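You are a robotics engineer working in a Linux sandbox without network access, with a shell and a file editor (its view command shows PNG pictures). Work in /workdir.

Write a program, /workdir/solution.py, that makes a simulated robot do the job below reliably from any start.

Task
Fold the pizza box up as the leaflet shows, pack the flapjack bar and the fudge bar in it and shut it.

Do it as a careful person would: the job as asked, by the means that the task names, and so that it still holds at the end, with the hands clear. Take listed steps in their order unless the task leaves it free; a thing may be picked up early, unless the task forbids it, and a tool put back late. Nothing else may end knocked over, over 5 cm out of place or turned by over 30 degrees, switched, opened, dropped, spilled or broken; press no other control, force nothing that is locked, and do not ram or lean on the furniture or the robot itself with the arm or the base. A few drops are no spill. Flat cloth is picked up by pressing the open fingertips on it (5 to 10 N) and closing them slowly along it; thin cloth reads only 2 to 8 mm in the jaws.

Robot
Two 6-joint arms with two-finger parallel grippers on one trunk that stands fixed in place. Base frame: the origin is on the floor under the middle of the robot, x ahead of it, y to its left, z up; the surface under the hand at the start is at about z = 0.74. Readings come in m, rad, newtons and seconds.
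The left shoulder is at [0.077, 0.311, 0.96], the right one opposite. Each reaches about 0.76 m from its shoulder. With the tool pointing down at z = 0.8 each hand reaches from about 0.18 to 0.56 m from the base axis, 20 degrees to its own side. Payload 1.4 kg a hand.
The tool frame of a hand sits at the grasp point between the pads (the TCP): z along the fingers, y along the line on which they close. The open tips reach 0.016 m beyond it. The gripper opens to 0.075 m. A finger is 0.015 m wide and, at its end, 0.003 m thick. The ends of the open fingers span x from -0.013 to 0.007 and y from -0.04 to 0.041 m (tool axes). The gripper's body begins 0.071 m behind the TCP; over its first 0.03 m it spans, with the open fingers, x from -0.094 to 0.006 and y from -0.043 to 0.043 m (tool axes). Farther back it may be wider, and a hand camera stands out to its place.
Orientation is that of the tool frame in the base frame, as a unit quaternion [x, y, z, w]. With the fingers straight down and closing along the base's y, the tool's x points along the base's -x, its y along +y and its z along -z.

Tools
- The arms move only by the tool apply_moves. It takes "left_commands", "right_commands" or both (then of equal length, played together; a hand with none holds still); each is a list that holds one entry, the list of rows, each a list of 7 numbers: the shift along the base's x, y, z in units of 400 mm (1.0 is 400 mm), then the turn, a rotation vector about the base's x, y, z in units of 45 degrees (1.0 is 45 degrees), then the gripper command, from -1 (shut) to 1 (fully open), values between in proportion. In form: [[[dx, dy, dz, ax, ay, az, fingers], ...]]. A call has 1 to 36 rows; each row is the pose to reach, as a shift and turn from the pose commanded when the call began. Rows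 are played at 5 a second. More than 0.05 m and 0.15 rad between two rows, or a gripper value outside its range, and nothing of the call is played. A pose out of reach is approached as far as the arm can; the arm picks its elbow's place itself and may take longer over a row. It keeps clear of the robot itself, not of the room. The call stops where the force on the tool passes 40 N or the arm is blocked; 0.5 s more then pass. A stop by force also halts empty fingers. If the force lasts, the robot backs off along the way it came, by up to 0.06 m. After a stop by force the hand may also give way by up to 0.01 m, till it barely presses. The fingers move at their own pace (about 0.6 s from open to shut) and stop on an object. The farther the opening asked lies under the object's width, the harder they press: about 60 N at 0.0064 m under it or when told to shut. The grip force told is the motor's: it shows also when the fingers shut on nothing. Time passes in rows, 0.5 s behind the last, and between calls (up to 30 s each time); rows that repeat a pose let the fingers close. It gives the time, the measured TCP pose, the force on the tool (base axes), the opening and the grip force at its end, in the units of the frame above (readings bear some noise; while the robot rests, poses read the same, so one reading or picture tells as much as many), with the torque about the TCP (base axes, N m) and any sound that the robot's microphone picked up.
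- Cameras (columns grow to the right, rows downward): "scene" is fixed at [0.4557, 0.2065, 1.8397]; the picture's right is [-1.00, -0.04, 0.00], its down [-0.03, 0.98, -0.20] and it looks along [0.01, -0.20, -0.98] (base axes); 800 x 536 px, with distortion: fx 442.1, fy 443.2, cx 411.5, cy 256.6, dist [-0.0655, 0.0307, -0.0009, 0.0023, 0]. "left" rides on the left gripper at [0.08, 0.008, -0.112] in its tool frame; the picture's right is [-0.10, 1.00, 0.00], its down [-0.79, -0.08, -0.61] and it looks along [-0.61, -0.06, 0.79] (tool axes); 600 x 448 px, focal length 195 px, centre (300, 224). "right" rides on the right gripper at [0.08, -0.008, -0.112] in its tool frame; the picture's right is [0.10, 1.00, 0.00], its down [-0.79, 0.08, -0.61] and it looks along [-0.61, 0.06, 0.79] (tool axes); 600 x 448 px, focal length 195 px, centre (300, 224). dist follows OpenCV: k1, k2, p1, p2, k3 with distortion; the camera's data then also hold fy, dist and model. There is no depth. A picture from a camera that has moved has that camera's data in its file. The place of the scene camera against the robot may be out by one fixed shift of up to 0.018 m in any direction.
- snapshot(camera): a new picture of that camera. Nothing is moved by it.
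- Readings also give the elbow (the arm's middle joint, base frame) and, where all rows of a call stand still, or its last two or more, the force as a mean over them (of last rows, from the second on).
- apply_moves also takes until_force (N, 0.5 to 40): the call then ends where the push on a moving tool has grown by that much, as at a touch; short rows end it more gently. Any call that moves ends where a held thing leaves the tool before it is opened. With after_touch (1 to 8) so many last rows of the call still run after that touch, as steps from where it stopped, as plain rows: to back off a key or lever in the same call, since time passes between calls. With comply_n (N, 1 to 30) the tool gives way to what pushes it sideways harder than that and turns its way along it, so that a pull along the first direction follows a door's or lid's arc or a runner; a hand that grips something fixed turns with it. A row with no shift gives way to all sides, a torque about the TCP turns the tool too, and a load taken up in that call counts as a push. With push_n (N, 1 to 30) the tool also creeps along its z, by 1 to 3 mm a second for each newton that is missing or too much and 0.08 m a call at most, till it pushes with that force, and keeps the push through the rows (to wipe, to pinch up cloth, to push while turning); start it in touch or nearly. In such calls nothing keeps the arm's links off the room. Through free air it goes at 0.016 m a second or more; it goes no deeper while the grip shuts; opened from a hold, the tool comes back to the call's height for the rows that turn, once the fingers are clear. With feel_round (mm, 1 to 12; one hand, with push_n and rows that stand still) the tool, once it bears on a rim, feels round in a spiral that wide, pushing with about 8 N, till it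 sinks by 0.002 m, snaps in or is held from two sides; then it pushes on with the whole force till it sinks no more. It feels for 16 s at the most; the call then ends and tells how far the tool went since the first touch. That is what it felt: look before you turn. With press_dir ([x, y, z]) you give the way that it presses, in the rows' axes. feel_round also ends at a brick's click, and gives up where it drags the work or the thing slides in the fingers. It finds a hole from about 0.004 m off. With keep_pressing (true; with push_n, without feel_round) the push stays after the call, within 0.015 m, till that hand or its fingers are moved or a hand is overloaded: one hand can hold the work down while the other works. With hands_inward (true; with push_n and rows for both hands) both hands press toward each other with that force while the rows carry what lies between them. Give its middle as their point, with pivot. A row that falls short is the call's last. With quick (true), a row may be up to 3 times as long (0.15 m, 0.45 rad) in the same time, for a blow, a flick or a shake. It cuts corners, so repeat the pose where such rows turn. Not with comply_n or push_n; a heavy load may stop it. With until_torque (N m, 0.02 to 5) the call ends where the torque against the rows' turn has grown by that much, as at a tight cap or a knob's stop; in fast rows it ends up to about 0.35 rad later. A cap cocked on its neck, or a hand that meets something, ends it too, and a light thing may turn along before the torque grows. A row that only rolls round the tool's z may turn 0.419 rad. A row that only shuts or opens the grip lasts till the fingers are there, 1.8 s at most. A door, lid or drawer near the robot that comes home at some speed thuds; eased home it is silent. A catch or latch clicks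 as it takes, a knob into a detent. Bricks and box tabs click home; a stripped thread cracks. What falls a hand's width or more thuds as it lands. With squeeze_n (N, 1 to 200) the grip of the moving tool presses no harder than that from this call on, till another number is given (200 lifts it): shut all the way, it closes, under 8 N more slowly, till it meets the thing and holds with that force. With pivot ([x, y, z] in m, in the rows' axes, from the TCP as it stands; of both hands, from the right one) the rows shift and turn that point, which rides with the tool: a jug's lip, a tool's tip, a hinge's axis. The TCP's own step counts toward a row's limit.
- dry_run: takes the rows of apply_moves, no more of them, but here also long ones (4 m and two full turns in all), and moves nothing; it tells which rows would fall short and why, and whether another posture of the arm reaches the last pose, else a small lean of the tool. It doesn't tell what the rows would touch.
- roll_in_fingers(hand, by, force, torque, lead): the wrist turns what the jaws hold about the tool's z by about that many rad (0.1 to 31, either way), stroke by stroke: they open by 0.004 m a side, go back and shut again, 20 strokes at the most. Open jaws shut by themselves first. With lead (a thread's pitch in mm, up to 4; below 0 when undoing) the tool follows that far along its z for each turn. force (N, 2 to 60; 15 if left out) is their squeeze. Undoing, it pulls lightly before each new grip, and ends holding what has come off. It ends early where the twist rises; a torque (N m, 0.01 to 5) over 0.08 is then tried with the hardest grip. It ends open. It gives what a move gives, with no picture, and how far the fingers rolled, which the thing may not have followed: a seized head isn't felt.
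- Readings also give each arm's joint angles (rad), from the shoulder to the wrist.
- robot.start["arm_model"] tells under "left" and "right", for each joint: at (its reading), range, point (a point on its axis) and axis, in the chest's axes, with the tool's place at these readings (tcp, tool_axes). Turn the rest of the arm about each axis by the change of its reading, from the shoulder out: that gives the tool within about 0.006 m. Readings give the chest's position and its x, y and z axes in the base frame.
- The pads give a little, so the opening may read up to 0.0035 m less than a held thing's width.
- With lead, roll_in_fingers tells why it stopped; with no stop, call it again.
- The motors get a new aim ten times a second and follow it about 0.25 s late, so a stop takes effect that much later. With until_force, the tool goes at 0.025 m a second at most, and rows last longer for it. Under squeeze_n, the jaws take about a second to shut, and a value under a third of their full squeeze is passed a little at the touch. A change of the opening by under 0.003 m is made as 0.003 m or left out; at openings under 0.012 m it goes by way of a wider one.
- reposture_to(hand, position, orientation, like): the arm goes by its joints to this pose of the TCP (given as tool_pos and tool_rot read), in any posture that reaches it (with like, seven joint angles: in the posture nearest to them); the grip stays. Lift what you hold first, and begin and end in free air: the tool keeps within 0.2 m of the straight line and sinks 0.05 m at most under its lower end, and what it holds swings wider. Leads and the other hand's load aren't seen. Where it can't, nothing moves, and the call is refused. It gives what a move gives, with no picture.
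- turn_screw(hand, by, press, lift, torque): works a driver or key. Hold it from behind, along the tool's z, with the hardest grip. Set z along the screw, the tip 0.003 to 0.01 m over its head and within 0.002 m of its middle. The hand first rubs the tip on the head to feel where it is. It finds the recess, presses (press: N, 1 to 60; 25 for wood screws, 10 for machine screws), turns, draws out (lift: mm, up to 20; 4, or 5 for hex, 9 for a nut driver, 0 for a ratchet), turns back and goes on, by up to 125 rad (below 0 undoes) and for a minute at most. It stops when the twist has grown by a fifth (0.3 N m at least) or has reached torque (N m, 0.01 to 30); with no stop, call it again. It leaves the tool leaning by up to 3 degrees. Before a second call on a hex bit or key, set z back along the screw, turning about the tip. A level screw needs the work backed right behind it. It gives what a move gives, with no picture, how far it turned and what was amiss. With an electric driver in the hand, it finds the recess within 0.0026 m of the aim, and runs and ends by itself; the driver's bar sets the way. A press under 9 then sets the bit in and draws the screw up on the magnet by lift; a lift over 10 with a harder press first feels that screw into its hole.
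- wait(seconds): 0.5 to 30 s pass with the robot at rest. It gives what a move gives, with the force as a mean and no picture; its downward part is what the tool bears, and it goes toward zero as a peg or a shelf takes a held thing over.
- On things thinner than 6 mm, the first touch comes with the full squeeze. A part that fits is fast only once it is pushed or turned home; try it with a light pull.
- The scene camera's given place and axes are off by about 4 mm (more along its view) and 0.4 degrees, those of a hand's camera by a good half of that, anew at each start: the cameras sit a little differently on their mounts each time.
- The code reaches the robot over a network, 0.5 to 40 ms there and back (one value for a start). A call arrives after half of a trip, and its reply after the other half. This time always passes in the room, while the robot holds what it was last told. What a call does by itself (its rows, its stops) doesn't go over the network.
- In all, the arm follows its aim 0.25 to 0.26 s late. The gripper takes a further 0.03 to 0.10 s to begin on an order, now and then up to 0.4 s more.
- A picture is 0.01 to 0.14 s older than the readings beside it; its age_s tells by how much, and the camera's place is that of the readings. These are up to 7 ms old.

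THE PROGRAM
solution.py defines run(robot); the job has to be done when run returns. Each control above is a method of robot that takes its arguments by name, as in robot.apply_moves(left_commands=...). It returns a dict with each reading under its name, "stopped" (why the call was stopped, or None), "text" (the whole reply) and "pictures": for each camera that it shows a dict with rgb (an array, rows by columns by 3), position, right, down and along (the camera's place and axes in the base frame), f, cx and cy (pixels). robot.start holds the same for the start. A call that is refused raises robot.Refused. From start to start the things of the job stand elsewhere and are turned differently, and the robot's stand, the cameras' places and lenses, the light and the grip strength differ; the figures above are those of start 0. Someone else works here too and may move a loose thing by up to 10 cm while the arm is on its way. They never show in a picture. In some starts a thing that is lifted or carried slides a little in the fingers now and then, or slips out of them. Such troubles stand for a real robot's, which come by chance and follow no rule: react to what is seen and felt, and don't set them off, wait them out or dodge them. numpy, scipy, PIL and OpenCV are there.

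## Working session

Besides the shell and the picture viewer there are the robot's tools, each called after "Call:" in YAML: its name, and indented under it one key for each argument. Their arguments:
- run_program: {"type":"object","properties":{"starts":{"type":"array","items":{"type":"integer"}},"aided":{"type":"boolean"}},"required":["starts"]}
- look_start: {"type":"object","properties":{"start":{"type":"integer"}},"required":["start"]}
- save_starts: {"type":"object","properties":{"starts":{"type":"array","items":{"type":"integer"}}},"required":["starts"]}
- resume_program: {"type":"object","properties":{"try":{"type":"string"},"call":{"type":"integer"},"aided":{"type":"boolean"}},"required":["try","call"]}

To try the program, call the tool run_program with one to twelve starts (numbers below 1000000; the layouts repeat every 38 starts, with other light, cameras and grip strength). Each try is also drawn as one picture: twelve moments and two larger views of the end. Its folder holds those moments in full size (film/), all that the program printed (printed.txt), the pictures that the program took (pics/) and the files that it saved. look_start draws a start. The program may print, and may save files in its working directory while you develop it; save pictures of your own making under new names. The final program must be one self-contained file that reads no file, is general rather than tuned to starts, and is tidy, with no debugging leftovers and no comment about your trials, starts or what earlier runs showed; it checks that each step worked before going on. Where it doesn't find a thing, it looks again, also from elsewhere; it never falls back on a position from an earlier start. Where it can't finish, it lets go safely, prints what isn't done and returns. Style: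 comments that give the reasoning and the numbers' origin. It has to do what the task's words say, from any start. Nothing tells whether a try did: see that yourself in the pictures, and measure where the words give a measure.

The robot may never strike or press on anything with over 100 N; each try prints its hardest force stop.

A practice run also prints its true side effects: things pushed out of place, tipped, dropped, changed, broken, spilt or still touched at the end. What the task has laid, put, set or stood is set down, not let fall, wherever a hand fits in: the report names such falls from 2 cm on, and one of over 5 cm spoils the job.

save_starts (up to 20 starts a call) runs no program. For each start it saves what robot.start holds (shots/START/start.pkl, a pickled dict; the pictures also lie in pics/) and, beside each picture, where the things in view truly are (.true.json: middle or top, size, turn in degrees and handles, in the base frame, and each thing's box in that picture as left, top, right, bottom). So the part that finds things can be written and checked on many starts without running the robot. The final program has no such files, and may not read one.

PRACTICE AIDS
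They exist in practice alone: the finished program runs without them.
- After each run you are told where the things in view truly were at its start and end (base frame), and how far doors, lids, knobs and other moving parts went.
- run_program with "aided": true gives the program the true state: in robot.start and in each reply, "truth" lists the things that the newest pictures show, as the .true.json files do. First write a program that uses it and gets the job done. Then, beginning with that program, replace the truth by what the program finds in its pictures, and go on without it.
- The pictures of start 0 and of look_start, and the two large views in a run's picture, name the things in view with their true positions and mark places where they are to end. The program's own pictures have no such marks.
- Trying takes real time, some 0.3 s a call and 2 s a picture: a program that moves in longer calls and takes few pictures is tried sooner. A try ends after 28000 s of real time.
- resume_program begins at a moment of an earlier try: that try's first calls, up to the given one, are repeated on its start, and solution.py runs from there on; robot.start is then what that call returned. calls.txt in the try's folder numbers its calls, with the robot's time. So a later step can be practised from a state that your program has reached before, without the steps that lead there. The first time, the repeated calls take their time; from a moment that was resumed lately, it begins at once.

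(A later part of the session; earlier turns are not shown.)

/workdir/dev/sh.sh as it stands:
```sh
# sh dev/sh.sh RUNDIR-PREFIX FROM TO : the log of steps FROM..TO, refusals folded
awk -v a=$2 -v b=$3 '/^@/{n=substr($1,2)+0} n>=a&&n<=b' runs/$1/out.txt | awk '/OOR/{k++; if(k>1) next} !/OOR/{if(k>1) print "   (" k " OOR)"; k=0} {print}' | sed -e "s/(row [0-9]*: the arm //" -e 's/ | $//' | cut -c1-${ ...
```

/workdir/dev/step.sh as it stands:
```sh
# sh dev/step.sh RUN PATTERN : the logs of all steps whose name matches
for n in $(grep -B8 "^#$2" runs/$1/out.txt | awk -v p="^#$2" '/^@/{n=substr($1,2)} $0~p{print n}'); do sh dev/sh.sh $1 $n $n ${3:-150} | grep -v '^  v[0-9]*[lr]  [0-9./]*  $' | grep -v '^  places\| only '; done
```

```bash
cd /workdir; sh dev/step.sh 075_start6 roll 140 | head -90
```

```text
@25 750.5
#roll the front 9:l,1,45,-20,-34 hold -41,5,0,15,14,2 t750 cpu131
    hold r -42,6,1 e -2,0,-2 F -2,1,27 w0/43
    80 l 158,46,42 e 4,1,-4 F 5,-1,-3 w0/43 | front=13 top=11 inner=47
    115 l 117,48,74 e -5,3,5 F 8,5,3 w18/0 | front=53 inner=49
    148 l 79,48,78 e -5,3,3 F 4,3,6 w59/0 | front=85 inner=45 fear+=88 fear-=88
    180 l 64,48,62 e 4,3,2 F 6,4,8 w56/0 | front=93 top=17 inner=68 fear+=105 fear-=102
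    205 l 63,48,59 e 3,3,14 F 8,5,15 w37/0 | inner=71 side+=80
    down l 96,50,56 e 4,9,41 F 10,4,26 w36/0 | top=21 fear-=104
    hard l 86,43,59 e -6,1,45 F 1,4,21 w0/43 | front=94 top=24 inner=60 fear+=121 fear-=117
  v83l  0.50/124 front=53 top=10 inner=40 fear+=84 fear-=82 B378,-235,84 ERR top:39~4 inner:55~7
  v84l  0.73/74  ERR top:39~4 inner:54~8
  v85l  0.84/105  ERR top:37~5 inner:53~15
  v86l  0.81/74  ERR top:35~4
  v87l  0.86/191  ERR top:34~4 inner:20~4
@28 873.0
#roll the front 9:l,1,45,-20,-32 hold -41,0,0,5,14,16 t873 cpu154
  v94r  0.86/204 front=50 inner=38 ERR top:31~3 inner:19~3
    hold r -41,-1,1 e 1,-4,-2 F 1,-1,21 w0/43
  v95l  0.84/142  ERR top:31~3 inner:19~3
    115 l 113,48,74 e -9,3,5 F 4,2,2 w19/0 | front=65 fear-=84
    148 l 84,46,73 e 0,1,-1 F 5,3,4 w60/0 | front=85 top=12 inner=47 side-=81 fear+=88 fear-=88
    180 l 70,47,60 e 10,2,0 F 5,3,7 w55/0 | front=93 top=23 inner=70 fear+=105 fear-=105
    205 l 67,46,58 e 7,1,12 F 10,7,15 w39/0
    down l 97,47,55 e 12,5,41 F 10,4,25 w35/0 | top=25
    hard l 87,42,59 e -2,-2,45 F 1,2,19 w0/43 | top=29 inner=58 fear+=113 fear-=113
  v96l  0.81/171 front=54 top=13 inner=40 fear+=84 fear-=82 B378,-255,86 ERR front:49~13 top:26~5
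  v97l  0.85/94  ERR front:48~2
  v98l  0.74/95  ERR front:49~2
@29 931.8
#roll the front 11:l,1,29,-28,-35 hold -42,-17,0,-2,23,99 t932 cpu166
    hold r -44,-16,1 e -3,-1,-1 F -1,1,21 w0/43
    115 l 113,33,74 e -9,5,5 F 3,2,1 w20/0 | front=63
    148 l 86,31,73 e 2,2,-1 F 5,3,1 w59/0 | front=80 top=17 inner=50 fear+=87 fear-=87
    180 l 67,31,60 e 7,3,0 F 7,4,7 w55/0 | front=92 top=26 inner=66 fear+=98 fear-=97
    205 l 58,27,56 e -1,-2,10 F 10,6,11 w37/0 | top=25 inner=74
    down l 90,27,40 e -2,1,26 F 8,3,20 w34/1 | top=21 inner=100 side-=82 fear+=92 fear-=92
    hard l 88,23,42 e -5,-4,28 F 0,1,14 w19/42 | front=90 top=25 inner=115 side+=84 side-=84 fear+=90 fear-=90
    down l 89,29,-2 e -2,3,-16 F 10,3,14 w36/5 | top=30 inner=117
    hard l 86,26,3 e -7,-1,-12 F 2,0,2 w20/47 | top=42 inner=123 side+=87 side-=87
   !!  ['left OOR: row 13 would meet the other arm; short by 0.005 m and 0.017 rad)']
   (2 OOR)
    down l 93,33,-3 e 1,7,-17 F 8,2,21 w34/0 | top=33 inner=120
    hard l 86,28,3 e -7,1,-12 F -2,-2,3 w20/46 | top=43 inner=123
  v101l FAIL 0.43/61 top=37 B351,-202,87 TILT10 ERR B25,-50,-1 top:78~3 inner:100~3 side+:82~5 side-:82~5 fear+:82~5 fear-:82~5
STUCK the box is not as expected
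refind 0.63 308,64,97 {'front': (11, 39), 'top': (11, 39), 'inner': (21, 49), 'side+': (72, 92), 'side-': (72, 92), 'fear+': (72, 92), 'fear
  v102r FAIL 0.40/69 front=53 top=20 inner=72 side+=81 side-=83 fear+=84 fear-=82 B313,70,95 TILT10 ERR front:25~7 inner:35~7
  v103r  0.65/89 TILT10 ERR B3,3,2 front:25~5 inner:35~6
  v104l  0.60/61 TILT10 ERR front:46~3 top:40~4 inner:57~6
  v105l FAIL 0.51/99 TILT10 ERR front:46~3 top:40~4 inner:57~6
STUCK the box is not as expected
refind 0.91 304,68,97 {}
  v106r FAIL 0.33/114 TILT10 ERR front:46~4 inner:57~4
  v107r  0.66/118 TILT10 ERR front:48~5 top:42~6 inner:59~4
@31 1120.1
#roll the front -4:l,1,-30,6,-40 hold -33,0,0,19,2,-30 t1120 cpu233
  v111r FAIL 0.29/91 TILT10 ERR front:45~8 top:39~3 inner:56~3
STUCK the box is not as expected
refind 0.91 304,68,96 {}
  v112r FAIL 0.35/110 TILT10 ERR front:45~4 top:39~4 inner:56~4
  v113r  0.75/134 TILT10 ERR front:44~4 top:37~4 inner:55~4 side-:89~1
GIVE UP roll the front
```

```bash
cd /workdir; ls; wc src/*; ls dev | head -100; nproc
```

```text
dev
pics
runs
shots
solution.py
src
start0
view
   125    657   4073 src/a_base.py
    61    165   3035 src/b_box.py
   147    515  10022 src/c_see.py
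   134    819   5933 src/c_tour.py
    79    279   4887 src/d_est.py
    70    304   4389 src/d_room.py
   164    843  11506 src/e_move.py
    96    526   6329 src/e_watch.py
   309   1564  24547 src/f_fold.py
    78    437   6329 src/g_place.py
    97    469   8022 src/h_lid.py
    95    519   7389 src/i_bars.py
    73    394   4602 src/j_job.py
  1528   7491 101063 total
bench.py
bound.pkl
brief.sh
chain.py
ck.py
dbg.py
dry.py
e.py
ed.py
fit.py
geo.py
layouts.pkl
leaf.py
lib.py
map0.log
map0.pkl
map1.log
map1.pkl
maps.py
mk.sh
model.py
mont.py
off.py
pairs.pkl
pairs2.pkl
sh.sh
show.sh
solution_072.py
src_069
src_072
src_old
step.sh
sum.sh
t1.py
t10.py
t11.py
t12.py
t13.py
t14.py
t15.py
t16.py
t17.py
t18.py
t19.py
t2.py
t20.py
t21.py
t22.py
t23.py
t24.py
t25.py
t26.py
t27.py
t28.py
t29.py
t3.py
t30.py
t31.py
t31b.py
t32.py
t33.py
t34.py
t4.py
t5.py
t6.py
t7.py
t8.py
t9.py
tile.py
tmpl.py
top.py
true.py
undef.py
2
```

```bash
cd /workdir; cat src/a_base.py src/b_box.py
```

```text
import copy
import re
from collections import Counter, namedtuple
from contextlib import suppress

import numpy as np
import cv2
from scipy.spatial.distance import cdist
from scipy.spatial.transform import Rotation

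X, Y, Z = np.eye(3)
TABLE = 740.0


def turn(vec):
    """Rotation matrix of a rotation vector in radians."""
    return cv2.Rodrigues(np.array(vec, float))[0]


def rot(axis, degrees):
    return turn(np.asarray(axis, float) * np.radians(degrees))


def rotvec(R):
    return Rotation.from_matrix(R).as_rotvec()


def unit(v):
    return np.asarray(v, float) / (np.linalg.norm(v) + 1e-12)


def cross(a, b):
    return np.array([a[1] * b[2] - a[2] * b[1], a[2] * b[0] - a[0] * b[2], a[0] * b[1] - a[1] * b[0]])


def heading(degrees):
    return np.array([np.cos(np.radians(degrees)), np.sin(np.radians(degrees)), 0.0])


def azimuth(v):
    return np.degrees(np.arctan2(v[1], v[0]))


def wrap(degrees):
    return (degrees + 180) % 360 - 180


def ramp(x, a, b):
    t = np.clip((x - a) / (b - a), 0, 1)
    return t * t * (3 - 2 * t)


# ---------------------------------------------------------------- the arms
# Link lengths and joint ranges are those of robot.start["arm_model"].
HANDS = ('left', 'right')
SIDE = {'left': 1, 'right': -1}
UPPER, FORE, FORE_BEND, WRIST = 264.0, 252.3, 0.2401, 73.7
TOOL = np.array([44.0, 0.0, 166.6])
Q_LOW = np.array([-2.58, -1.536, 0.40, -1.536, 0.035, -2.059])
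Q_HIGH = np.array([2.58, 2.059, 3.054, 1.536, 3.107, 2.059])
TIP = np.array([4.0, 0.0, 16.0])
OPEN = 75.0


def shoulder(hand):
    return np.array([60.0, 300.0 * SIDE[hand], 960.0])


def forward(hand, q):
    """TCP, tool axes, and a point on and the axis of each joint."""
    s = -SIDE[hand]
    out = np.array([np.cos(s * q[0]), np.sin(s * q[0]), 0.0])
    side = np.array([-out[1], out[0], 0.0])

    def link(a):
        return np.sin(a) * out + np.cos(a) * Z

    p0 = shoulder(hand)
    p1 = p0 + 20 * out
    p2 = p1 + UPPER * link(q[1])
    p3 = p2 + FORE * link(q[1] + q[2] - FORE_BEND)
    a = q[1] + q[2] + q[3]
    p4 = p3 + WRIST * link(a)
    x0 = link(a + np.pi / 2)
    b, c = s * (q[4] - np.pi / 2), s * q[5]
    z = np.cos(b) * link(a) - np.sin(b) * side
    y0 = np.cos(b) * side + np.sin(b) * link(a)
    R = np.array([np.cos(c) * x0 + np.sin(c) * y0, np.cos(c) * y0 - np.sin(c) * x0, z]).T
    return p4 + R @ TOOL, R, np.array([p0, p1, p2, p3, p4, p4]), np.array([s * Z, side, side, side, s * x0, s * z])


def inverse(hand, p, R):
    """Joint angles for a TCP pose, elbow up; out of reach, the elbow comes out straight."""
    s = -SIDE[hand]
    w = p - R @ TOOL - shoulder(hand)
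    az = np.arctan2(w[1], w[0])
    out = np.array([np.cos(az), np.sin(az), 0.0])
    z = R[:, 2]
    b = np.arcsin(np.clip(z[1] * out[0] - z[0] * out[1], -1, 1))
    a = np.arctan2(z @ out, z[2]) % (2 * np.pi)
    r, h = np.hypot(w[0], w[1]) - 20 - WRIST * np.sin(a), w[2] - WRIST * np.cos(a)
    e = np.arccos(np.clip((r * r + h * h - UPPER ** 2 - FORE ** 2) / (2 * UPPER * FORE), -1, 1))
    q1 = np.arctan2(r, h) - np.arctan2(FORE * np.sin(e), UPPER + FORE * np.cos(e))
    x0 = np.cos(a) * out - np.sin(a) * Z
    c = np.arctan2(R[:, 0] @ cross(z, x0), R[:, 0] @ x0)
    return np.array([s * az, q1, e + FORE_BEND, a - q1 - e - FORE_BEND, np.pi / 2 - s * b, s * c])


def joint_margin(q):
    return float(np.minimum(q - Q_LOW, Q_HIGH - q).min())


def weight_torque(points, axes, R):
    """Torque (N m) of the links' weight on joints 2 to 5, from rough link masses."""
    torque = np.zeros(6)
    for kg, at, n in ((1.3, (points[1] + points[2]) / 2, 2), (1.0, (points[2] + points[3]) / 2, 3),
                      (0.45, points[4], 4), (0.9, points[4] + 70 * R[:, 2], 5)):
        d = at - points[:n]
        torque[:n] -= 9.81e-3 * kg * (axes[:n, 0] * d[:, 1] - axes[:n, 1] * d[:, 0])
    return torque[1:5]


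def pointing(az, tilt=0.0, roll=0.0):
    """Tool axes: fingers leaning `tilt` degrees from straight down toward azimuth `az`, then rolled."""
    return rot(Z, az) @ rot(Y, -tilt) @ np.diag([-1.0, 1.0, -1.0]) @ rot(Z, -roll)
THICK=2.6
def mirror(poly): return [(u,-v) for u,v in poly][::-1]
def sym(half): return half+mirror(half)
_side=[(88.2,86.6),(88.2,139.6),(-88.2,139.6),(-88.2,86.6)]
_ear=[(88.2,89.5),(148.2,89.5),(148.2,127),(129.5,137),(88.2,137)]
_bear=[(-u,v) for u,v in _ear][::-1]
_wing=[(-150,82),(-153,93),(-163,105),(-180,119),(-199,127.3),(-294,127.3),(-309,82)]
# name: parent, point on hinge, direction away from parent, outline
PANELS={
 'base':(None,(0,0),(1,0),sym([(91.6,86.6),(-91.6,86.6)])),
 'front':('base',(91.6,0),(1,0),sym([(144.6,87),(91.6,87)])),
 'top':('front',(144.6,0),(1,0),sym([(151.5,83.5),(144.6,83.5)])),
 'inner':('top',(151.5,0),(1,0),sym([(203.8,81),(151.5,83.5)])),
 'back':('base',(-91.6,0),(-1,0),sym([(-91.6,87),(-144.6,87)])),
 'lid':('back',(-144.6,0),(-1,0),sym([(-144.6,82),(-317.6,82)])),
 'flap':('lid',(-317.6,0),(-1,0),sym([(-317.6,77),(-362.5,64.5)])),
}
for _n,_f,_s in(('+',list,1),('-',mirror,-1)):
    PANELS['side'+_n]=('base',(0,86.6*_s),(0,_s),_f(_side))
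    PANELS['fear'+_n]=('side'+_n,(88.2,0),(1,0),_f(_ear))
    PANELS['bear'+_n]=('side'+_n,(-88.2,0),(-1,0),_f(_bear))
    PANELS['wing'+_n]=('lid',(0,82*_s),(0,_s),_f(_wing))
NAMES=list(PANELS); HINGES=NAMES[1:]
def frames(ang):
    "pose of each panel in box frame (mm); flat coordinates have z=0 in the card's middle"
    F={'base':(np.eye(3),np.array([0,0,THICK/2]))}
    for n in HINGES:
        par,p,d,_=PANELS[n]; a=np.radians(ang.get(n,0)); c,s=np.cos(a),np.sin(a)
        d=np.array([*d,0.]); z=np.array([0,0,1.]); p=np.array([*p,0.])
        R=np.eye(3)+(c-1)*(np.outer(d,d)+np.outer(z,z))+s*(np.outer(z,d)-np.outer(d,z))
        Rp,tp=F[par]; F[n]=(Rp@R,tp+Rp@(p-R@p))
    return F
def _samples(step=5.):
    out=[]
    for i,n in enumerate(NAMES):
        P=np.array(PANELS[n][3],float)
        for a,b in zip(P,np.roll(P,-1,0)):
            L=np.linalg.norm(b-a); t=(b-a)/L; k=max(1,int(L/step))
            for s in (np.arange(k)+0.5)/k: out.append([i,*(a+(b-a)*s),t[0],t[1]])
    return np.array(out)
SAMP=_samples()
POLY=[np.array(PANELS[n][3],float) for n in NAMES]
def cam_of(pic):
    return np.array(pic['position'],float),_ortho(np.c_[pic['right'],pic['down'],pic['along']])
def _ortho(R):
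    U,_,V=np.linalg.svd(R); return U@V
def pix(pic,d):
    z=np.maximum(d[...,2],1e-6); x=d[...,0]/z; y=d[...,1]/z
    if 'dist' in pic:
        k1,k2,p1,p2,k3=pic['dist']; r2=np.minimum(x*x+y*y,2); k=1+k1*r2+k2*r2*r2+k3*r2**3
        x,y=x*k+2*p1*x*y+p2*(r2+2*x*x),y*k+p1*(r2+2*y*y)+2*p2*x*y
    return np.stack([pic['f']*x+pic['cx']-0.5,pic.get('fy',pic['f'])*y+pic['cy']-0.5],-1)
def hits(F,o,D):
    "ray parameter at which rays o+t*D meet each panel (inf: miss)"
    out=np.full((len(NAMES),len(D)),np.inf)
    for i,n in enumerate(NAMES):
        R,t=F[n]; ol=(o-t)@R; Dl=D@R; s=-ol[2]/np.where(abs(Dl[:,2])<1e-9,1e-9,Dl[:,2])
        q=ol[:2]+s[:,None]*Dl[:,:2]; P=POLY[i]; E=np.roll(P,-1,0)-P
        ins=((q[:,None,1]-P[:,1])*E[:,0]-(q[:,None,0]-P[:,0])*E[:,1]>=0).all(1)&(s>0)
        out[i,ins]=s[ins]
    return out
```

```bash
cd /workdir; cat src/c_see.py src/c_tour.py src/d_est.py
```

```text
ANC=np.zeros((len(NAMES),len(HINGES)))
for _i,_n in enumerate(NAMES):
    while PANELS[_n][0]: ANC[_i,HINGES.index(_n)]=1; _n=PANELS[_n][0]
def bil(im,q):
    return cv2.remap(im,q[...,0].astype(np.float32),q[...,1].astype(np.float32),cv2.INTER_LINEAR,borderMode=cv2.BORDER_REPLICATE)
class View:
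    def __init__(s,pic,hue=25.):
        s.pic=pic; p,s.R=cam_of(pic); s.p=p*1000
        im=cv2.GaussianBlur(pic['rgb'].astype(np.float32),(0,0),0.7)+4
        a=np.log(im[...,0]/im[...,1]); b=np.log(im[...,1]/im[...,2])
        s.h,s.sat,s.val=np.degrees(np.arctan2(a,b)),np.hypot(a,b),im.max(-1); s.sethue(hue)
        s.lum=np.log(im[...,:2].mean(-1)+6); s.room=None
    def sethue(s,hue):
        s.hue=hue; d=s.h-hue
        s.card=(ramp(d,-34,-10)*ramp(-d,-27,-13)*ramp(s.sat,0.14,0.28)*ramp(s.val,45,80)).astype(np.float32)
        s.grey=(1-ramp(s.sat,0.12,0.2)*ramp(s.val,45,75)).astype(np.float32)
    def hide(s,centres,radii):
        """Mark where the balls of an arm show; its dark faces take on the card's colour, so colour alone doesn't tell."""
        depth=(centres-s.p)@s.R[:,2]; ok=depth>np.maximum(radii+10,0.3*np.linalg.norm(centres-s.p,axis=1))
        for (x,y),r in zip(s.px(centres[ok]),radii[ok]*s.pic['f']/depth[ok]): cv2.circle(s.grey,(round(x),round(y)),round(r+2),1,-1)
    def telling(s,q):
        """Whether an edge would show at these pixels: not next to an arm, nor against the floor, which may have the card's colour."""
        rays=np.c_[(q-[s.pic['cx'],s.pic['cy']])/s.pic['f'],np.ones(len(q))]@s.R.T; P=s.p+rays*((TABLE-s.p[2])/np.minimum(rays[:,2:],-1e-3))
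        return (bil(s.grey,q[None])[0]<0.5)&(s.room is None or s.room.on_table(P)>0)
    def px(s,P): return pix(s.pic,(P-s.p)@s.R)
    def inside(s,q,m=2):
        H,W=s.card.shape; return (q[...,0]>m)&(q[...,0]<W-1-m)&(q[...,1]>m)&(q[...,1]<H-1-m)
class State:
    def __init__(s,c,R,ang=None): s.c=np.array(c,float); s.R=np.array(R); s.ang={n:0. for n in HINGES}; s.ang.update(ang or {})
    def copy(s): return State(s.c,s.R,s.ang)
    def frames(s): return {n:(s.R@R,s.c+s.R@t) for n,(R,t) in frames(s.ang).items()}
def outline(st,vw,F=None):
    "edge samples that show in this view"
    F=F or st.frames(); idx=SAMP[:,0].astype(int)
    Rs=np.array([F[n][0] for n in NAMES])[idx]; ts=np.array([F[n][1] for n in NAMES])[idx]
    P=ts+Rs[:,:,0]*SAMP[:,1:2]+Rs[:,:,1]*SAMP[:,2:3]; Tn=Rs[:,:,0]*SAMP[:,3:4]+Rs[:,:,1]*SAMP[:,4:5]
    N=Rs[:,:,2]; O=np.cross(Tn,N); D=P-vw.p; dist=np.linalg.norm(D,axis=1)
    M=np.cross(Tn,D); M/=np.linalg.norm(M,axis=1)[:,None]+1e-9; M*=np.where((M*O).sum(1)<0,-1,1)[:,None]
    ok=(D@vw.R[:,2]>0.25*dist)&vw.inside(vw.px(P))
    P,Tn,N,O,D,dist,M,idx=(x[ok] for x in(P,Tn,N,O,D,dist,M,idx))
    H=hits(F,vw.p,D-0.6*O); H[idx,np.arange(len(idx))]=np.inf
    ok=H.min(0)>1-4/dist
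    E=P+N*np.sign((N*M).sum(1))[:,None]*THICK/2
    gap=np.maximum(3.5,3*dist/vw.pic['f'])
    Hb=hits(F,vw.p,E+M*gap[:,None]-vw.p); behind=Hb.min(0); bi=Hb.argmin(0)
    Nb=np.array([F[n][0][:,2] for n in NAMES])[bi]
    sil=~np.isfinite(behind)
    ok&=sil|(abs((Nb*N).sum(1))<0.9)|((behind-1)*dist>25)
    E,Tn,M,idx,sil=(x[ok] for x in(E,Tn,M,idx,sil))
    q=vw.px(E); t=vw.px(E+Tn*0.5)-q; tl=np.linalg.norm(t,axis=1); t/=tl[:,None]+1e-9
    n=np.c_[t[:,1],-t[:,0]]; n*=np.sign(((vw.px(E+M*0.5)-q)*n).sum(1))[:,None]
    return E,q,t,n,idx,sil,worth(q,t,n,tl*10)
def worth(q,t,n,spacing):
    """What each edge point counts for: points that lie within a few pixels of each other, as on a wall seen edge-on, share one vote."""
    across,along=q@n.T-(q*n).sum(1),q@t.T-(q*t).sum(1); reach=np.maximum(spacing,6)
    return 1/((abs(across)<np.maximum(spacing/2,3))*np.maximum(1-abs(along)/reach,0)).sum(0)
def _ridges(step=6.):
    out=[]
    def add(panel,a,b,flat):
        a,b=np.array(a,float),np.array(b,float); L=np.linalg.norm(b-a); k=max(1,int(L/step))
        for s in (np.arange(k)+0.5)/k: out.append((NAMES.index(panel),*(a+(b-a)*s),*((b-a)/L),flat))
    for s,n in((1,'+'),(-1,'-')):
        add('base',(85.6,32*s),(85.6,62*s),('front',))
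        add('base',(-85,86.6*s),(85,86.6*s),('side'+n,)); add('lid',(-305,82*s),(-155,82*s),('wing'+n,))
        add('front',(95,88.3*s),(142,88.3*s),('front','side'+n,'fear'+n)); add('back',(-95,88.3*s),(-142,88.3*s),('back','side'+n,'bear'+n))
        add('side'+n,(88.2,92*s),(88.2,134*s),('fear'+n,)); add('side'+n,(-88.2,92*s),(-88.2,134*s),('bear'+n,))
    add('base',(-91.6,-82),(-91.6,82),('back',)); add('back',(-144.6,-78),(-144.6,78),('lid',)); add('lid',(-317.6,-73),(-317.6,73),('flap',))
    return np.array([o[:5] for o in out]),np.array([[n in o[5] for n in HINGES] for o in out])
RIDGE,RFLAT=_ridges()
def creases(st,vw,F):
    ok=~(RFLAT&(abs(np.array([st.ang[n] for n in HINGES]))>8)).any(1); S=RIDGE[ok]; idx=S[:,0].astype(int)
    Rs=np.array([F[n][0] for n in NAMES])[idx]; ts=np.array([F[n][1] for n in NAMES])[idx]
    P=ts+Rs[:,:,0]*S[:,1:2]+Rs[:,:,1]*S[:,2:3]+Rs[:,:,2]*THICK/2; Tn=Rs[:,:,0]*S[:,3:4]+Rs[:,:,1]*S[:,4:5]
    D=P-vw.p; dist=np.linalg.norm(D,axis=1)
    ok=(D@vw.R[:,2]>0.25*dist)&vw.inside(vw.px(P))&(-(D*Rs[:,:,2]).sum(1)>0.3*dist)&(dist<1.6*vw.pic['f'])
    ok[ok]=hits(F,vw.p,D[ok]).min(0)>0.999
    P,Tn,idx=P[ok],Tn[ok],idx[ok]
    q=vw.px(P); t=vw.px(P+Tn*0.5)-q; tl=np.linalg.norm(t,axis=1); t/=tl[:,None]+1e-9
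    return P,q,t,np.c_[t[:,1],-t[:,0]],idx,np.zeros(len(q),bool),np.clip(tl*10/6,0.1,1)
def match_crease(vw,q,t,n,rng):
    s=np.arange(-rng-5,rng+6.); Q=q[:,None,None]+n[:,None,None]*s[None,:,None,None]+t[:,None,None]*np.arange(-4,5,2.)[None,None,:,None]
    Q=Q.reshape(len(q),-1,2); get=lambda im:bil(im,Q).reshape(len(q),len(s),5).mean(2)
    C,L=get(vw.card),get(vw.lum); sh=lambda A,k:A[:,5+k:A.shape[1]-5+k]
    mid=(sh(L,-1)+2*sh(L,0)+sh(L,1))/4; a,b=(sh(L,-5)+sh(L,-4))/2-mid,(sh(L,5)+sh(L,4))/2-mid
    r=(a+b)/2*np.minimum(sh(C,-5),sh(C,5)); ss=s[5:-5]
    k=np.clip(r.argmax(1),1,len(ss)-2); i=np.arange(len(q)); both=np.minimum(a,b)[i,k]
    a,b,c=r[i,k-1],r[i,k],r[i,k+1]; den=a-2*b+c
    d=ss[k]+np.clip(np.where(den<-1e-6,0.5*(a-c)/np.minimum(den,-1e-6),0),-1,1)
    return d,(b>0.035)&(both>0.02)&(b>=a)&(b>=c)&vw.inside(q+n*d[:,None],6)
def measure(st,vw,F,rng):
    E,q,t,n,idx,sil,ppm=outline(st,vw,F)
    if len(q)<3: return None
    A=[E,q,n,idx,sil,ppm,*match(vw,q,t,n,sil,rng)]
    if rng<=12:
        E,q,t,n,idx,sil,ppm=creases(st,vw,F)
        if len(q): A=[np.concatenate(x) for x in zip(A,[E,q,n,idx,sil,ppm,*match_crease(vw,q,t,n,rng)])]
    return A
def match(vw,q,t,n,sil,rng):
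    s=np.arange(-rng-3,rng+4.); Q=q[:,None,None]+n[:,None,None]*s[None,:,None,None]+t[:,None,None]*np.array([-1.5,0,1.5])[None,None,:,None]
    Q=Q.reshape(len(q),-1,2); get=lambda im:bil(im,Q).reshape(len(q),len(s),3).mean(2)
    C,L,G=get(vw.card),get(vw.lum),get(vw.grey)
    sh=lambda A,k:A[:,3+k:A.shape[1]-3+k]
    step=(sh(C,-3)+2*sh(C,-2)+3*sh(C,-1)-3*sh(C,1)-2*sh(C,2)-sh(C,3))/6
    step*=1-np.maximum(sh(G,2),sh(G,3))*0.9
    inner=np.minimum(abs(sh(L,-2)+2*sh(L,-1)-2*sh(L,1)-sh(L,2))/3/0.15,3)**0.5*np.minimum(sh(C,-3),sh(C,3))*0.6
    r=np.where(sil[:,None],step,inner); ss=s[3:-3]
    k=np.clip((r*np.exp(-0.25*(ss/rng)**2)).argmax(1),1,len(ss)-2); i=np.arange(len(q))
    a,b,c=r[i,k-1],r[i,k],r[i,k+1]; den=a-2*b+c
    d=ss[k]+np.clip(np.where(den<-1e-6,0.5*(a-c)/np.minimum(den,-1e-6),0),-1,1)
    good=(b>np.where(sil,0.4,0.35))&vw.inside(q+n*d[:,None],4)&(b>=a)&(b>=c)
    return d,good
NB=6+len(HINGES)
def box_state(y): return State(y[:3],turn(y[3:6]),dict(zip(HINGES,np.degrees(y[6:NB]))))
def box_from(y): return State(y[:3],turn([y[3],y[4],0])@turn([0,0,y[5]]),dict(zip(HINGES,np.degrees(y[6:NB]))))
def fit(vw,y0,C,p0,R0,pivot,ranges,start=None):
    """y: box place, tilt and yaw, creases, camera shift and turn about the pivot; prior y0, C"""
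    y=y0.copy() if start is None else start.copy(); L=np.linalg.cholesky(C+np.eye(len(y))*1e-12); A=np.eye(len(y)); share=count=miss=0
    for rng in ranges:
        st=box_from(y); dR=turn(y[NB+3:]); vw.R=dR@R0; vw.p=pivot+y[NB:NB+3]+dR@(p0-pivot)
        F=st.frames(); M=measure(st,vw,F,rng)
        if M is None: break
        E,q,n,idx,sil,ppm,d,good=M; seen=vw.telling(q+n*2)
        hit=good&(abs(d)<2); count=ppm@hit; miss=ppm@(sil&seen&~hit); share=ppm@(hit&sil)/max(ppm@(hit&sil)+miss,1)
        if good.sum()<8: break
        E,q,n,idx,sil,d,ppm=(x[good] for x in(E,q,n,idx,sil,d,ppm))
        ax=np.array([F[k][0]@cross([*PANELS[k][2],0],Z) for k in HINGES]); pv=np.array([F[k][1]+F[k][0]@[*PANELS[k][1],0] for k in HINGES])
        g=np.stack([((vw.px(E+e*0.2)-q)*n).sum(1)*5 for e in np.eye(3)],1)
        J=np.c_[g,np.cross(E-st.c,g),(np.cross(ax[None],E[:,None]-pv[None])*g[:,None]).sum(2)*ANC[idx],-g,-np.cross(E-pivot-y[NB:NB+3],g)]@L
        w=np.where(sil,0.45,0.11)*ppm/(1.5**2+(0.7*np.linalg.norm(g,axis=1))**2)*min(1,6/rng)
        x0=np.linalg.solve(L,y-y0); x=np.zeros(len(y))
        for c in (1.0,0.7,0.5,0.4):
            ww=w/(1+((d-J@x)/max(c*rng,1.2))**2)**2; A=J.T@(J*ww[:,None])+np.eye(len(y))
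            x=np.linalg.solve(A,J.T@(ww*d)-x0)
        y=y+L@x
    dR=turn(y[NB+3:]); vw.R=dR@R0; vw.p=pivot+y[NB:NB+3]+dR@(p0-pivot)
    vw.count,vw.share,vw.miss=count,share,miss; vw.score=count-0.5*miss-0.7*np.sum(np.linalg.solve(L,y-y0)**2)
    return y,L@np.linalg.inv(A)@L.T
def scan(vw,y,i,mean,sd):
    """The angle of crease i that fits the picture best, the rest being as in y, and how far off other angles lie that fit about as well."""
    angles=np.arange(max(mean-2.8*sd,-1.0),min(mean+2.8*sd,2.4),0.045); scores=-1.25*((angles-mean)/sd)**2; y=y.copy()
    for k,y[i] in enumerate(angles):
        E,q,t,n,idx,sil,ppm=outline(box_from(y),vw)
        if len(q)<3: continue
        d,good=match(vw,q,t,n,sil,3); hit=good&(abs(d)<2); shows=hit|vw.telling(q+n*2)
        scores[k]+=(np.where(sil,np.where(hit,1,-1),np.where(hit,0.7,-0.4))*ppm)[shows].sum()
    best=angles[scores.argmax()]; w=np.exp((scores-scores.max())/2.5)
    return best,np.sqrt(w@(angles-best)**2/w.sum())
# ---------------------------------------------------------------- finding things in the scene picture
CELL = 4.0
MAP_X, MAP_Y = np.arange(-100, 1000, CELL), np.arange(-800, 600, CELL)
BARS = ('flapjack', 'fudge')
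BAR = np.array([110.0, 48.0, 17.0])
SHEET = np.array([420.0, 135.0, 265.0])


def band(vw, hue, half, sat):
    """How surely each pixel has this hue (degrees, in View's sense) and at least this saturation."""
    return (ramp(-abs(wrap(vw.h - hue)), -half - 6, -half + 6) * ramp(vw.sat, 0.7 * sat, 1.2 * sat) * ramp(vw.val, 35, 60)).astype(np.float32)


def colours(vw):
    return {'table': band(vw, vw.hue - 58, 32, 0.16), 'floor': band(vw, vw.hue + 34, 15, 0.33) * (1 - ramp(vw.sat, 0.8, 1.0)).astype(np.float32),
            'flapjack': band(vw, 82, 14, 0.85), 'fudge': band(vw, -130, 22, 0.38),
            'white': ((1 - ramp(vw.sat, 0.13, 0.2)) * ramp(vw.val, 105, 140)).astype(np.float32)}


def lookup(vw, image, P):
    """The image's values at points of the room; 0 outside the picture."""
    flat = P.reshape(-1, P.shape[-2], 3)
    q = vw.px(flat)
    return (bil(image, q) * (vw.inside(q) & ((flat - vw.p) @ vw.R[:, 2] > 30))).reshape(P.shape[:-1]).astype(np.float32)


def from_above(vw, image, z=TABLE):
    x, y = np.meshgrid(MAP_X, MAP_Y, indexing='ij')
    return lookup(vw, image, np.stack([x, y, 0 * x + z], -1))


def stencil(polygons, yaw, half):
    out = np.zeros((2 * half + 1, 2 * half + 1), np.uint8)
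    for P in polygons:
        q = (np.asarray(P) @ rot(Z, yaw)[:2, :2].T / CELL + half)[:, ::-1]
        cv2.fillPoly(out, [np.round(q * 16).astype(np.int32)], 1, shift=4)
    return out.astype(np.float32)


def best_place(score_at, yaws):
    best = (-np.inf,)
    for yaw in yaws:
        s = score_at(yaw)
        i, j = np.unravel_index(s.argmax(), s.shape)
        best = max(best, (float(s[i, j]), MAP_X[i], MAP_Y[j], float(yaw)))
    return best


def correlate(image, kernel):
    return cv2.filter2D(image, -1, kernel, borderType=cv2.BORDER_CONSTANT)


def find_box(vw, st, yaws):
    """Share of the box that shows, and its place and heading: card inside the outline that it has from this camera, none around it."""
    C = colours(vw)
    card, bare = from_above(vw, vw.card), from_above(vw, np.maximum(C['table'], C['floor']))

    far = np.maximum(np.hypot(*np.meshgrid(MAP_X - st.c[0], MAP_Y - st.c[1], indexing='ij')) - 220, 0) / 400

    def score(yaw):
        F = State(st.c, rot(Z, yaw), st.ang).frames()
        corners = [F[n][1] + P @ F[n][0][:, :2].T - vw.p for n, P in zip(NAMES, POLY)]
        inner = stencil([(vw.p + P * (TABLE - vw.p[2]) / P[:, 2:] - st.c)[:, :2] for P in corners], 0, 110)
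        rim = cv2.dilate(inner, np.ones((9, 9), np.uint8)) - inner
        return (correlate(card - 2 * bare, inner) - correlate(card, rim)) / inner.sum() - far

    rough = best_place(score, yaws)
    return best_place(score, rough[3] + np.arange(-6, 7, 1.5))


def rectangle(a, b):
    return [[(a / 2, b / 2), (-a / 2, b / 2), (-a / 2, -b / 2), (a / 2, -b / 2)]]


def find_bar(vw, name):
    """A bar shows as a frame of its own colour round a white label."""
    C = colours(vw)
    own, white = (from_above(vw, C[k], TABLE + 13) for k in (name, 'white'))

    def score(yaw):
        label, whole, wider = (stencil(rectangle(BAR[0] + a, BAR[1] + b), yaw, 20) for a, b in ((-26, -18), (0, 0), (30, 30)))
        frame = whole - label
        return np.minimum(correlate(own, (2 * frame - label - 0.7 * (wider - whole)) / frame.sum()) / 2,
                          correlate(white, label / label.sum()) + 0.5)

    rough = best_place(score, np.arange(0, 180, 10))
    return best_place(score, rough[3] + np.arange(-8, 9, 2))


def find_edge(views):
    """The table's near edge as (heading of its inward normal, distance from the origin): table beyond, floor before."""
    table, floor = (np.max([from_above(vw, colours(vw)[k]) for vw in views], axis=0) for k in ('table', 'floor'))
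    x, y = np.meshgrid(MAP_X, MAP_Y, indexing='ij')
    near = (np.hypot(x - 300, y) < 600)
    best = (-np.inf,)
    for az in np.arange(-90, 90, 0.5):
        n = heading(az)
        k = ((x * n[0] + y * n[1])[near] / 2 + 500).astype(int)
        a, b = (np.convolve(np.bincount(k, m[near], 1100), np.ones(20))[:1100] for m in (table, floor))
        s = np.minimum(a[20:] - a[:-20], 2 * (b[:-20] - b[20:]))
        best = max(best, (float(s.max()), float(az), (s.argmax() + 1 - 500) * 2.0))
    return best


def find_leaflet(vw):
    """Middle of the sheet's foot and the heading in which it leans back: white within its outline, none outside."""
    C = colours(vw)
    image = cv2.GaussianBlur(C['white'] - C['table'] - 0.3 * vw.card, (0, 0), 1.0)
    a, b = np.linspace(-0.47, 0.47, 14), np.linspace(0.04, 0.96, 8)

    def outline_points(m):
        s, t = m / SHEET[0], m / 297
        return np.r_[np.c_[a, 0 * a - t], np.c_[0 * b + 0.5 + s, b], np.c_[0 * b - 0.5 - s, b]]

    def score(poses, m):
        def at(ab):
            back = np.c_[np.cos(np.radians(poses[:, 2])), np.sin(np.radians(poses[:, 2]))][:, None]
            xy = poses[:, None, :2] + back * ab[:, 1:] * SHEET[1] + back[..., ::-1] * [-1, 1] * ab[:, :1] * SHEET[0]
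            return lookup(vw, image, np.dstack([xy, 0 * xy[..., 0] + TABLE + ab[:, 1] * SHEET[2]]))
        return (at(outline_points(-m)) - at(outline_points(m))).mean(1) + 0.5 * at(outline_points(-60)).mean(1)

    def grid(*ranges):
        return np.stack(np.meshgrid(*ranges), -1).reshape(-1, 3)

    poses = grid(np.arange(250, 900, 25.), np.arange(-650, 400, 25.), np.arange(-100, 60, 8.))
    found = []
    for pose in poses[np.argsort(-score(poses, 25))[:12]]:
        for step, m in ((6, 12), (2, 5)):
            r = np.arange(-3, 4.) * step
            near = pose + grid(r, r, r / 4)
            s = score(near, m)
            pose = near[s.argmax()]
        found.append((float(s.max()), *pose))
    return max(found)
ARM={'left':NB,'right':NB+28}; SCENE=NB+56
def arm_pose(h,q,e):
    p0,R0,pts,ax=forward(h,q); qq=q+e[:6]; qq[1:5]+=e[18:22]*weight_torque(pts,ax,R0)
    p,R,_,_=forward(h,qq); Rb=turn(e[15:18])
    return Rb@(p-pts[0])+pts[0]+e[12:15]+e[22:25]-p0,turn(e[25:28])@Rb@R@R0.T
LOCAL=np.array([0.9]*3+[0.004]*3)
class Belief:
    def __init__(s,start):
        arm=np.r_[[0.004,0.008,0.008,0.05,0.04,0.04],[2]*3,[0.005]*3,[25,25,6],[0.008,0.012,0.003],[0.002,0.002,0.007,0.009],LOCAL]
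        s.x=np.zeros(SCENE+6); s.x[2]=TABLE
        s.P=np.diag(np.r_[[30,30,0.2,0.001,0.001,0.1],[0.002]*len(HINGES),arm,arm,[10,10,10,0.007,0.007,0.007]]**2)
        s.free=np.ones(len(HINGES),bool); s.hue={c:25. for c in('left','right','scene')}
        for h in HANDS:
            o=ARM[h]; s.x[o+18:o+22]=[0.002,0.001,0.013,0.02]; s.x[o+16]=-0.012; s.x[o+1]=-0.008
            q=np.delete(start[h+'_joint angles'],2)
            s.update(lambda x:arm_pose(h,q,x[o:o+28])[0],range(o,o+28),np.zeros(3),[4,4,4])
    def jac(s,f,cols):
        y=f(s.x); H=np.zeros((len(y),len(s.x)))
        for i in cols:
            x=s.x.copy(); x[i]+=1e-4; H[:,i]=(f(x)-y)/1e-4
        return y,H
    def update(s,f,cols,value,sd):
        y,H=s.jac(f,cols); S=H@s.P@H.T+np.diag(np.square(sd)); K=s.P@H.T@np.linalg.inv(S)
        s.x=s.x+K@(value-y); s.P=s.P-K@S@K.T
    def box(s): return box_from(s.x)
    def loosen(s,place=0,yaw=0,creases=0):
        """Allow for a slide of the box and for a change in the creases that have been folded."""
        i=np.r_[0,1,5,6:NB]; s.P[i,i]+=np.r_[place,place,np.radians(yaw),np.radians(creases)*s.free*(abs(s.x[6:NB])>0.05)]**2
    def locate(s,place,sd):
        for i,value,spread in((0,place[0],sd),(1,place[1],sd),(5,np.radians(place[2]),sd/150)): s.put(i,value,spread)
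    def doubt(s,name): i=6+HINGES.index(name); return np.degrees(np.sqrt(s.P[i,i]))
    def put(s,i,value,sd): s.x[i]=value; s.P[i,:]=0; s.P[:,i]=0; s.P[i,i]=sd*sd
    def expect(s,name,deg,sd): s.put(6+HINGES.index(name),np.radians(deg),np.radians(sd))
    def fix(s,angles):
        for name,deg in angles.items(): s.expect(name,deg,0.7); s.free[HINGES.index(name)]=False
    def moved(s,h,amount):
        i=np.arange(ARM[h]+22,ARM[h]+28); k=np.exp(-amount)
        s.x[i]*=k; s.P[i,:]*=k; s.P[:,i]*=k; s.P[i,i]+=(1-k*k)*LOCAL**2
    def true(s,h,p,R,x=None):
        x=s.x if x is None else x
        dp,dR=arm_pose(h,inverse(h,p,R),x[ARM[h]:ARM[h]+28]); return p+dp,dR@R
    def joints(s,h,p,R,rounds=3):
        q=inverse(h,p,R)
        for _ in range(rounds):
            dp,dR=arm_pose(h,q,s.x[ARM[h]:ARM[h]+28]); q=inverse(h,p-dp,dR.T@R)
        return q
    def camera(s,name,pic,tool,x):
        p,R=cam_of(pic); p=p*1000
        if name=='scene': return p+x[SCENE:SCENE+3],turn(x[SCENE+3:])@R
        tp,tR=s.true(name,*tool,x); o=ARM[name]; M=tR@turn(x[o+9:o+12])@tool[1].T
        return tp+tR@x[o+6:o+9]+M@(p-tool[0]),M@R
    def view(s,name,pic,tool):
        vw=View(pic,s.hue[name]); vw.name,vw.tool=name,tool; vw.p,vw.R=s.camera(name,pic,tool,s.x); return vw
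    def see(s,vw,ranges=(20,14,9,6,4,3),tries=5):
        """Take in a picture. True: it fits. False: it shows that the box is not as believed. None: too little of the box shows."""
        name=vw.name; p0,R0=s.camera(name,vw.pic,vw.tool,s.x); pivot=p0 if name=='scene' else s.true(name,*vw.tool)[0]
        def f(x):
            p,R=s.camera(name,vw.pic,vw.tool,x); D=R@R0.T
            return np.r_[x[:NB],p+D@(pivot-p0)-pivot,(D[2,1]-D[1,2])/2,(D[0,2]-D[2,0])/2,(D[1,0]-D[0,1])/2]
        y0,H=s.jac(f,range(SCENE,SCENE+6) if name=='scene' else range(ARM[name],ARM[name]+28)); H[:NB,:NB]=np.eye(NB)
        C=H@s.P@H.T+np.diag(np.r_[np.zeros(NB),[0.2]*3,[0.0007]*3]**2)+np.eye(NB+6)*1e-12
        unsure=[i for i in range(6,NB) if C[i,i]>np.radians(3.5)**2]; spread={}
        def refine(y):
            y,Cp=fit(vw,y0,C,p0,R0,pivot,ranges[-2:],y)
            for i in unsure: y[i],spread[i]=scan(vw,y,i,y0[i],np.sqrt(C[i,i]))
            return fit(vw,y0,C,p0,R0,pivot,ranges[-3:],y) if unsure else (y,Cp)
        y,Cp=refine(fit(vw,y0,C,p0,R0,pivot,ranges[:-2])[0])
        if vw.share<0.72:
            first=best=(vw.score,y); L=np.linalg.cholesky(C); dice=np.random.default_rng(0)
            for _ in range(tries):
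                start=y0+L@dice.normal(size=len(y0)); start[6:NB]=first[1][6:NB]; y,_=fit(vw,y0,C,p0,R0,pivot,ranges,start)
                if vw.score>best[0]: best=(vw.score,y)
                if vw.share>0.75: break
            y,Cp=fit(vw,y0,C,p0,R0,pivot,ranges[-2:],best[1]) if best is first else refine(best[1])
        if vw.count<14 or vw.share<0.52: return False if vw.miss>16 else None
        K=s.P@H.T@np.linalg.inv(C); s.x=s.x+K@(y-y0); P=s.P-K@(C-Cp)@K.T; s.P=(P+P.T)/2
        for i in unsure:
            if spread[i]>np.radians(3.5): s.put(i,s.x[i],spread[i])
        return True
```

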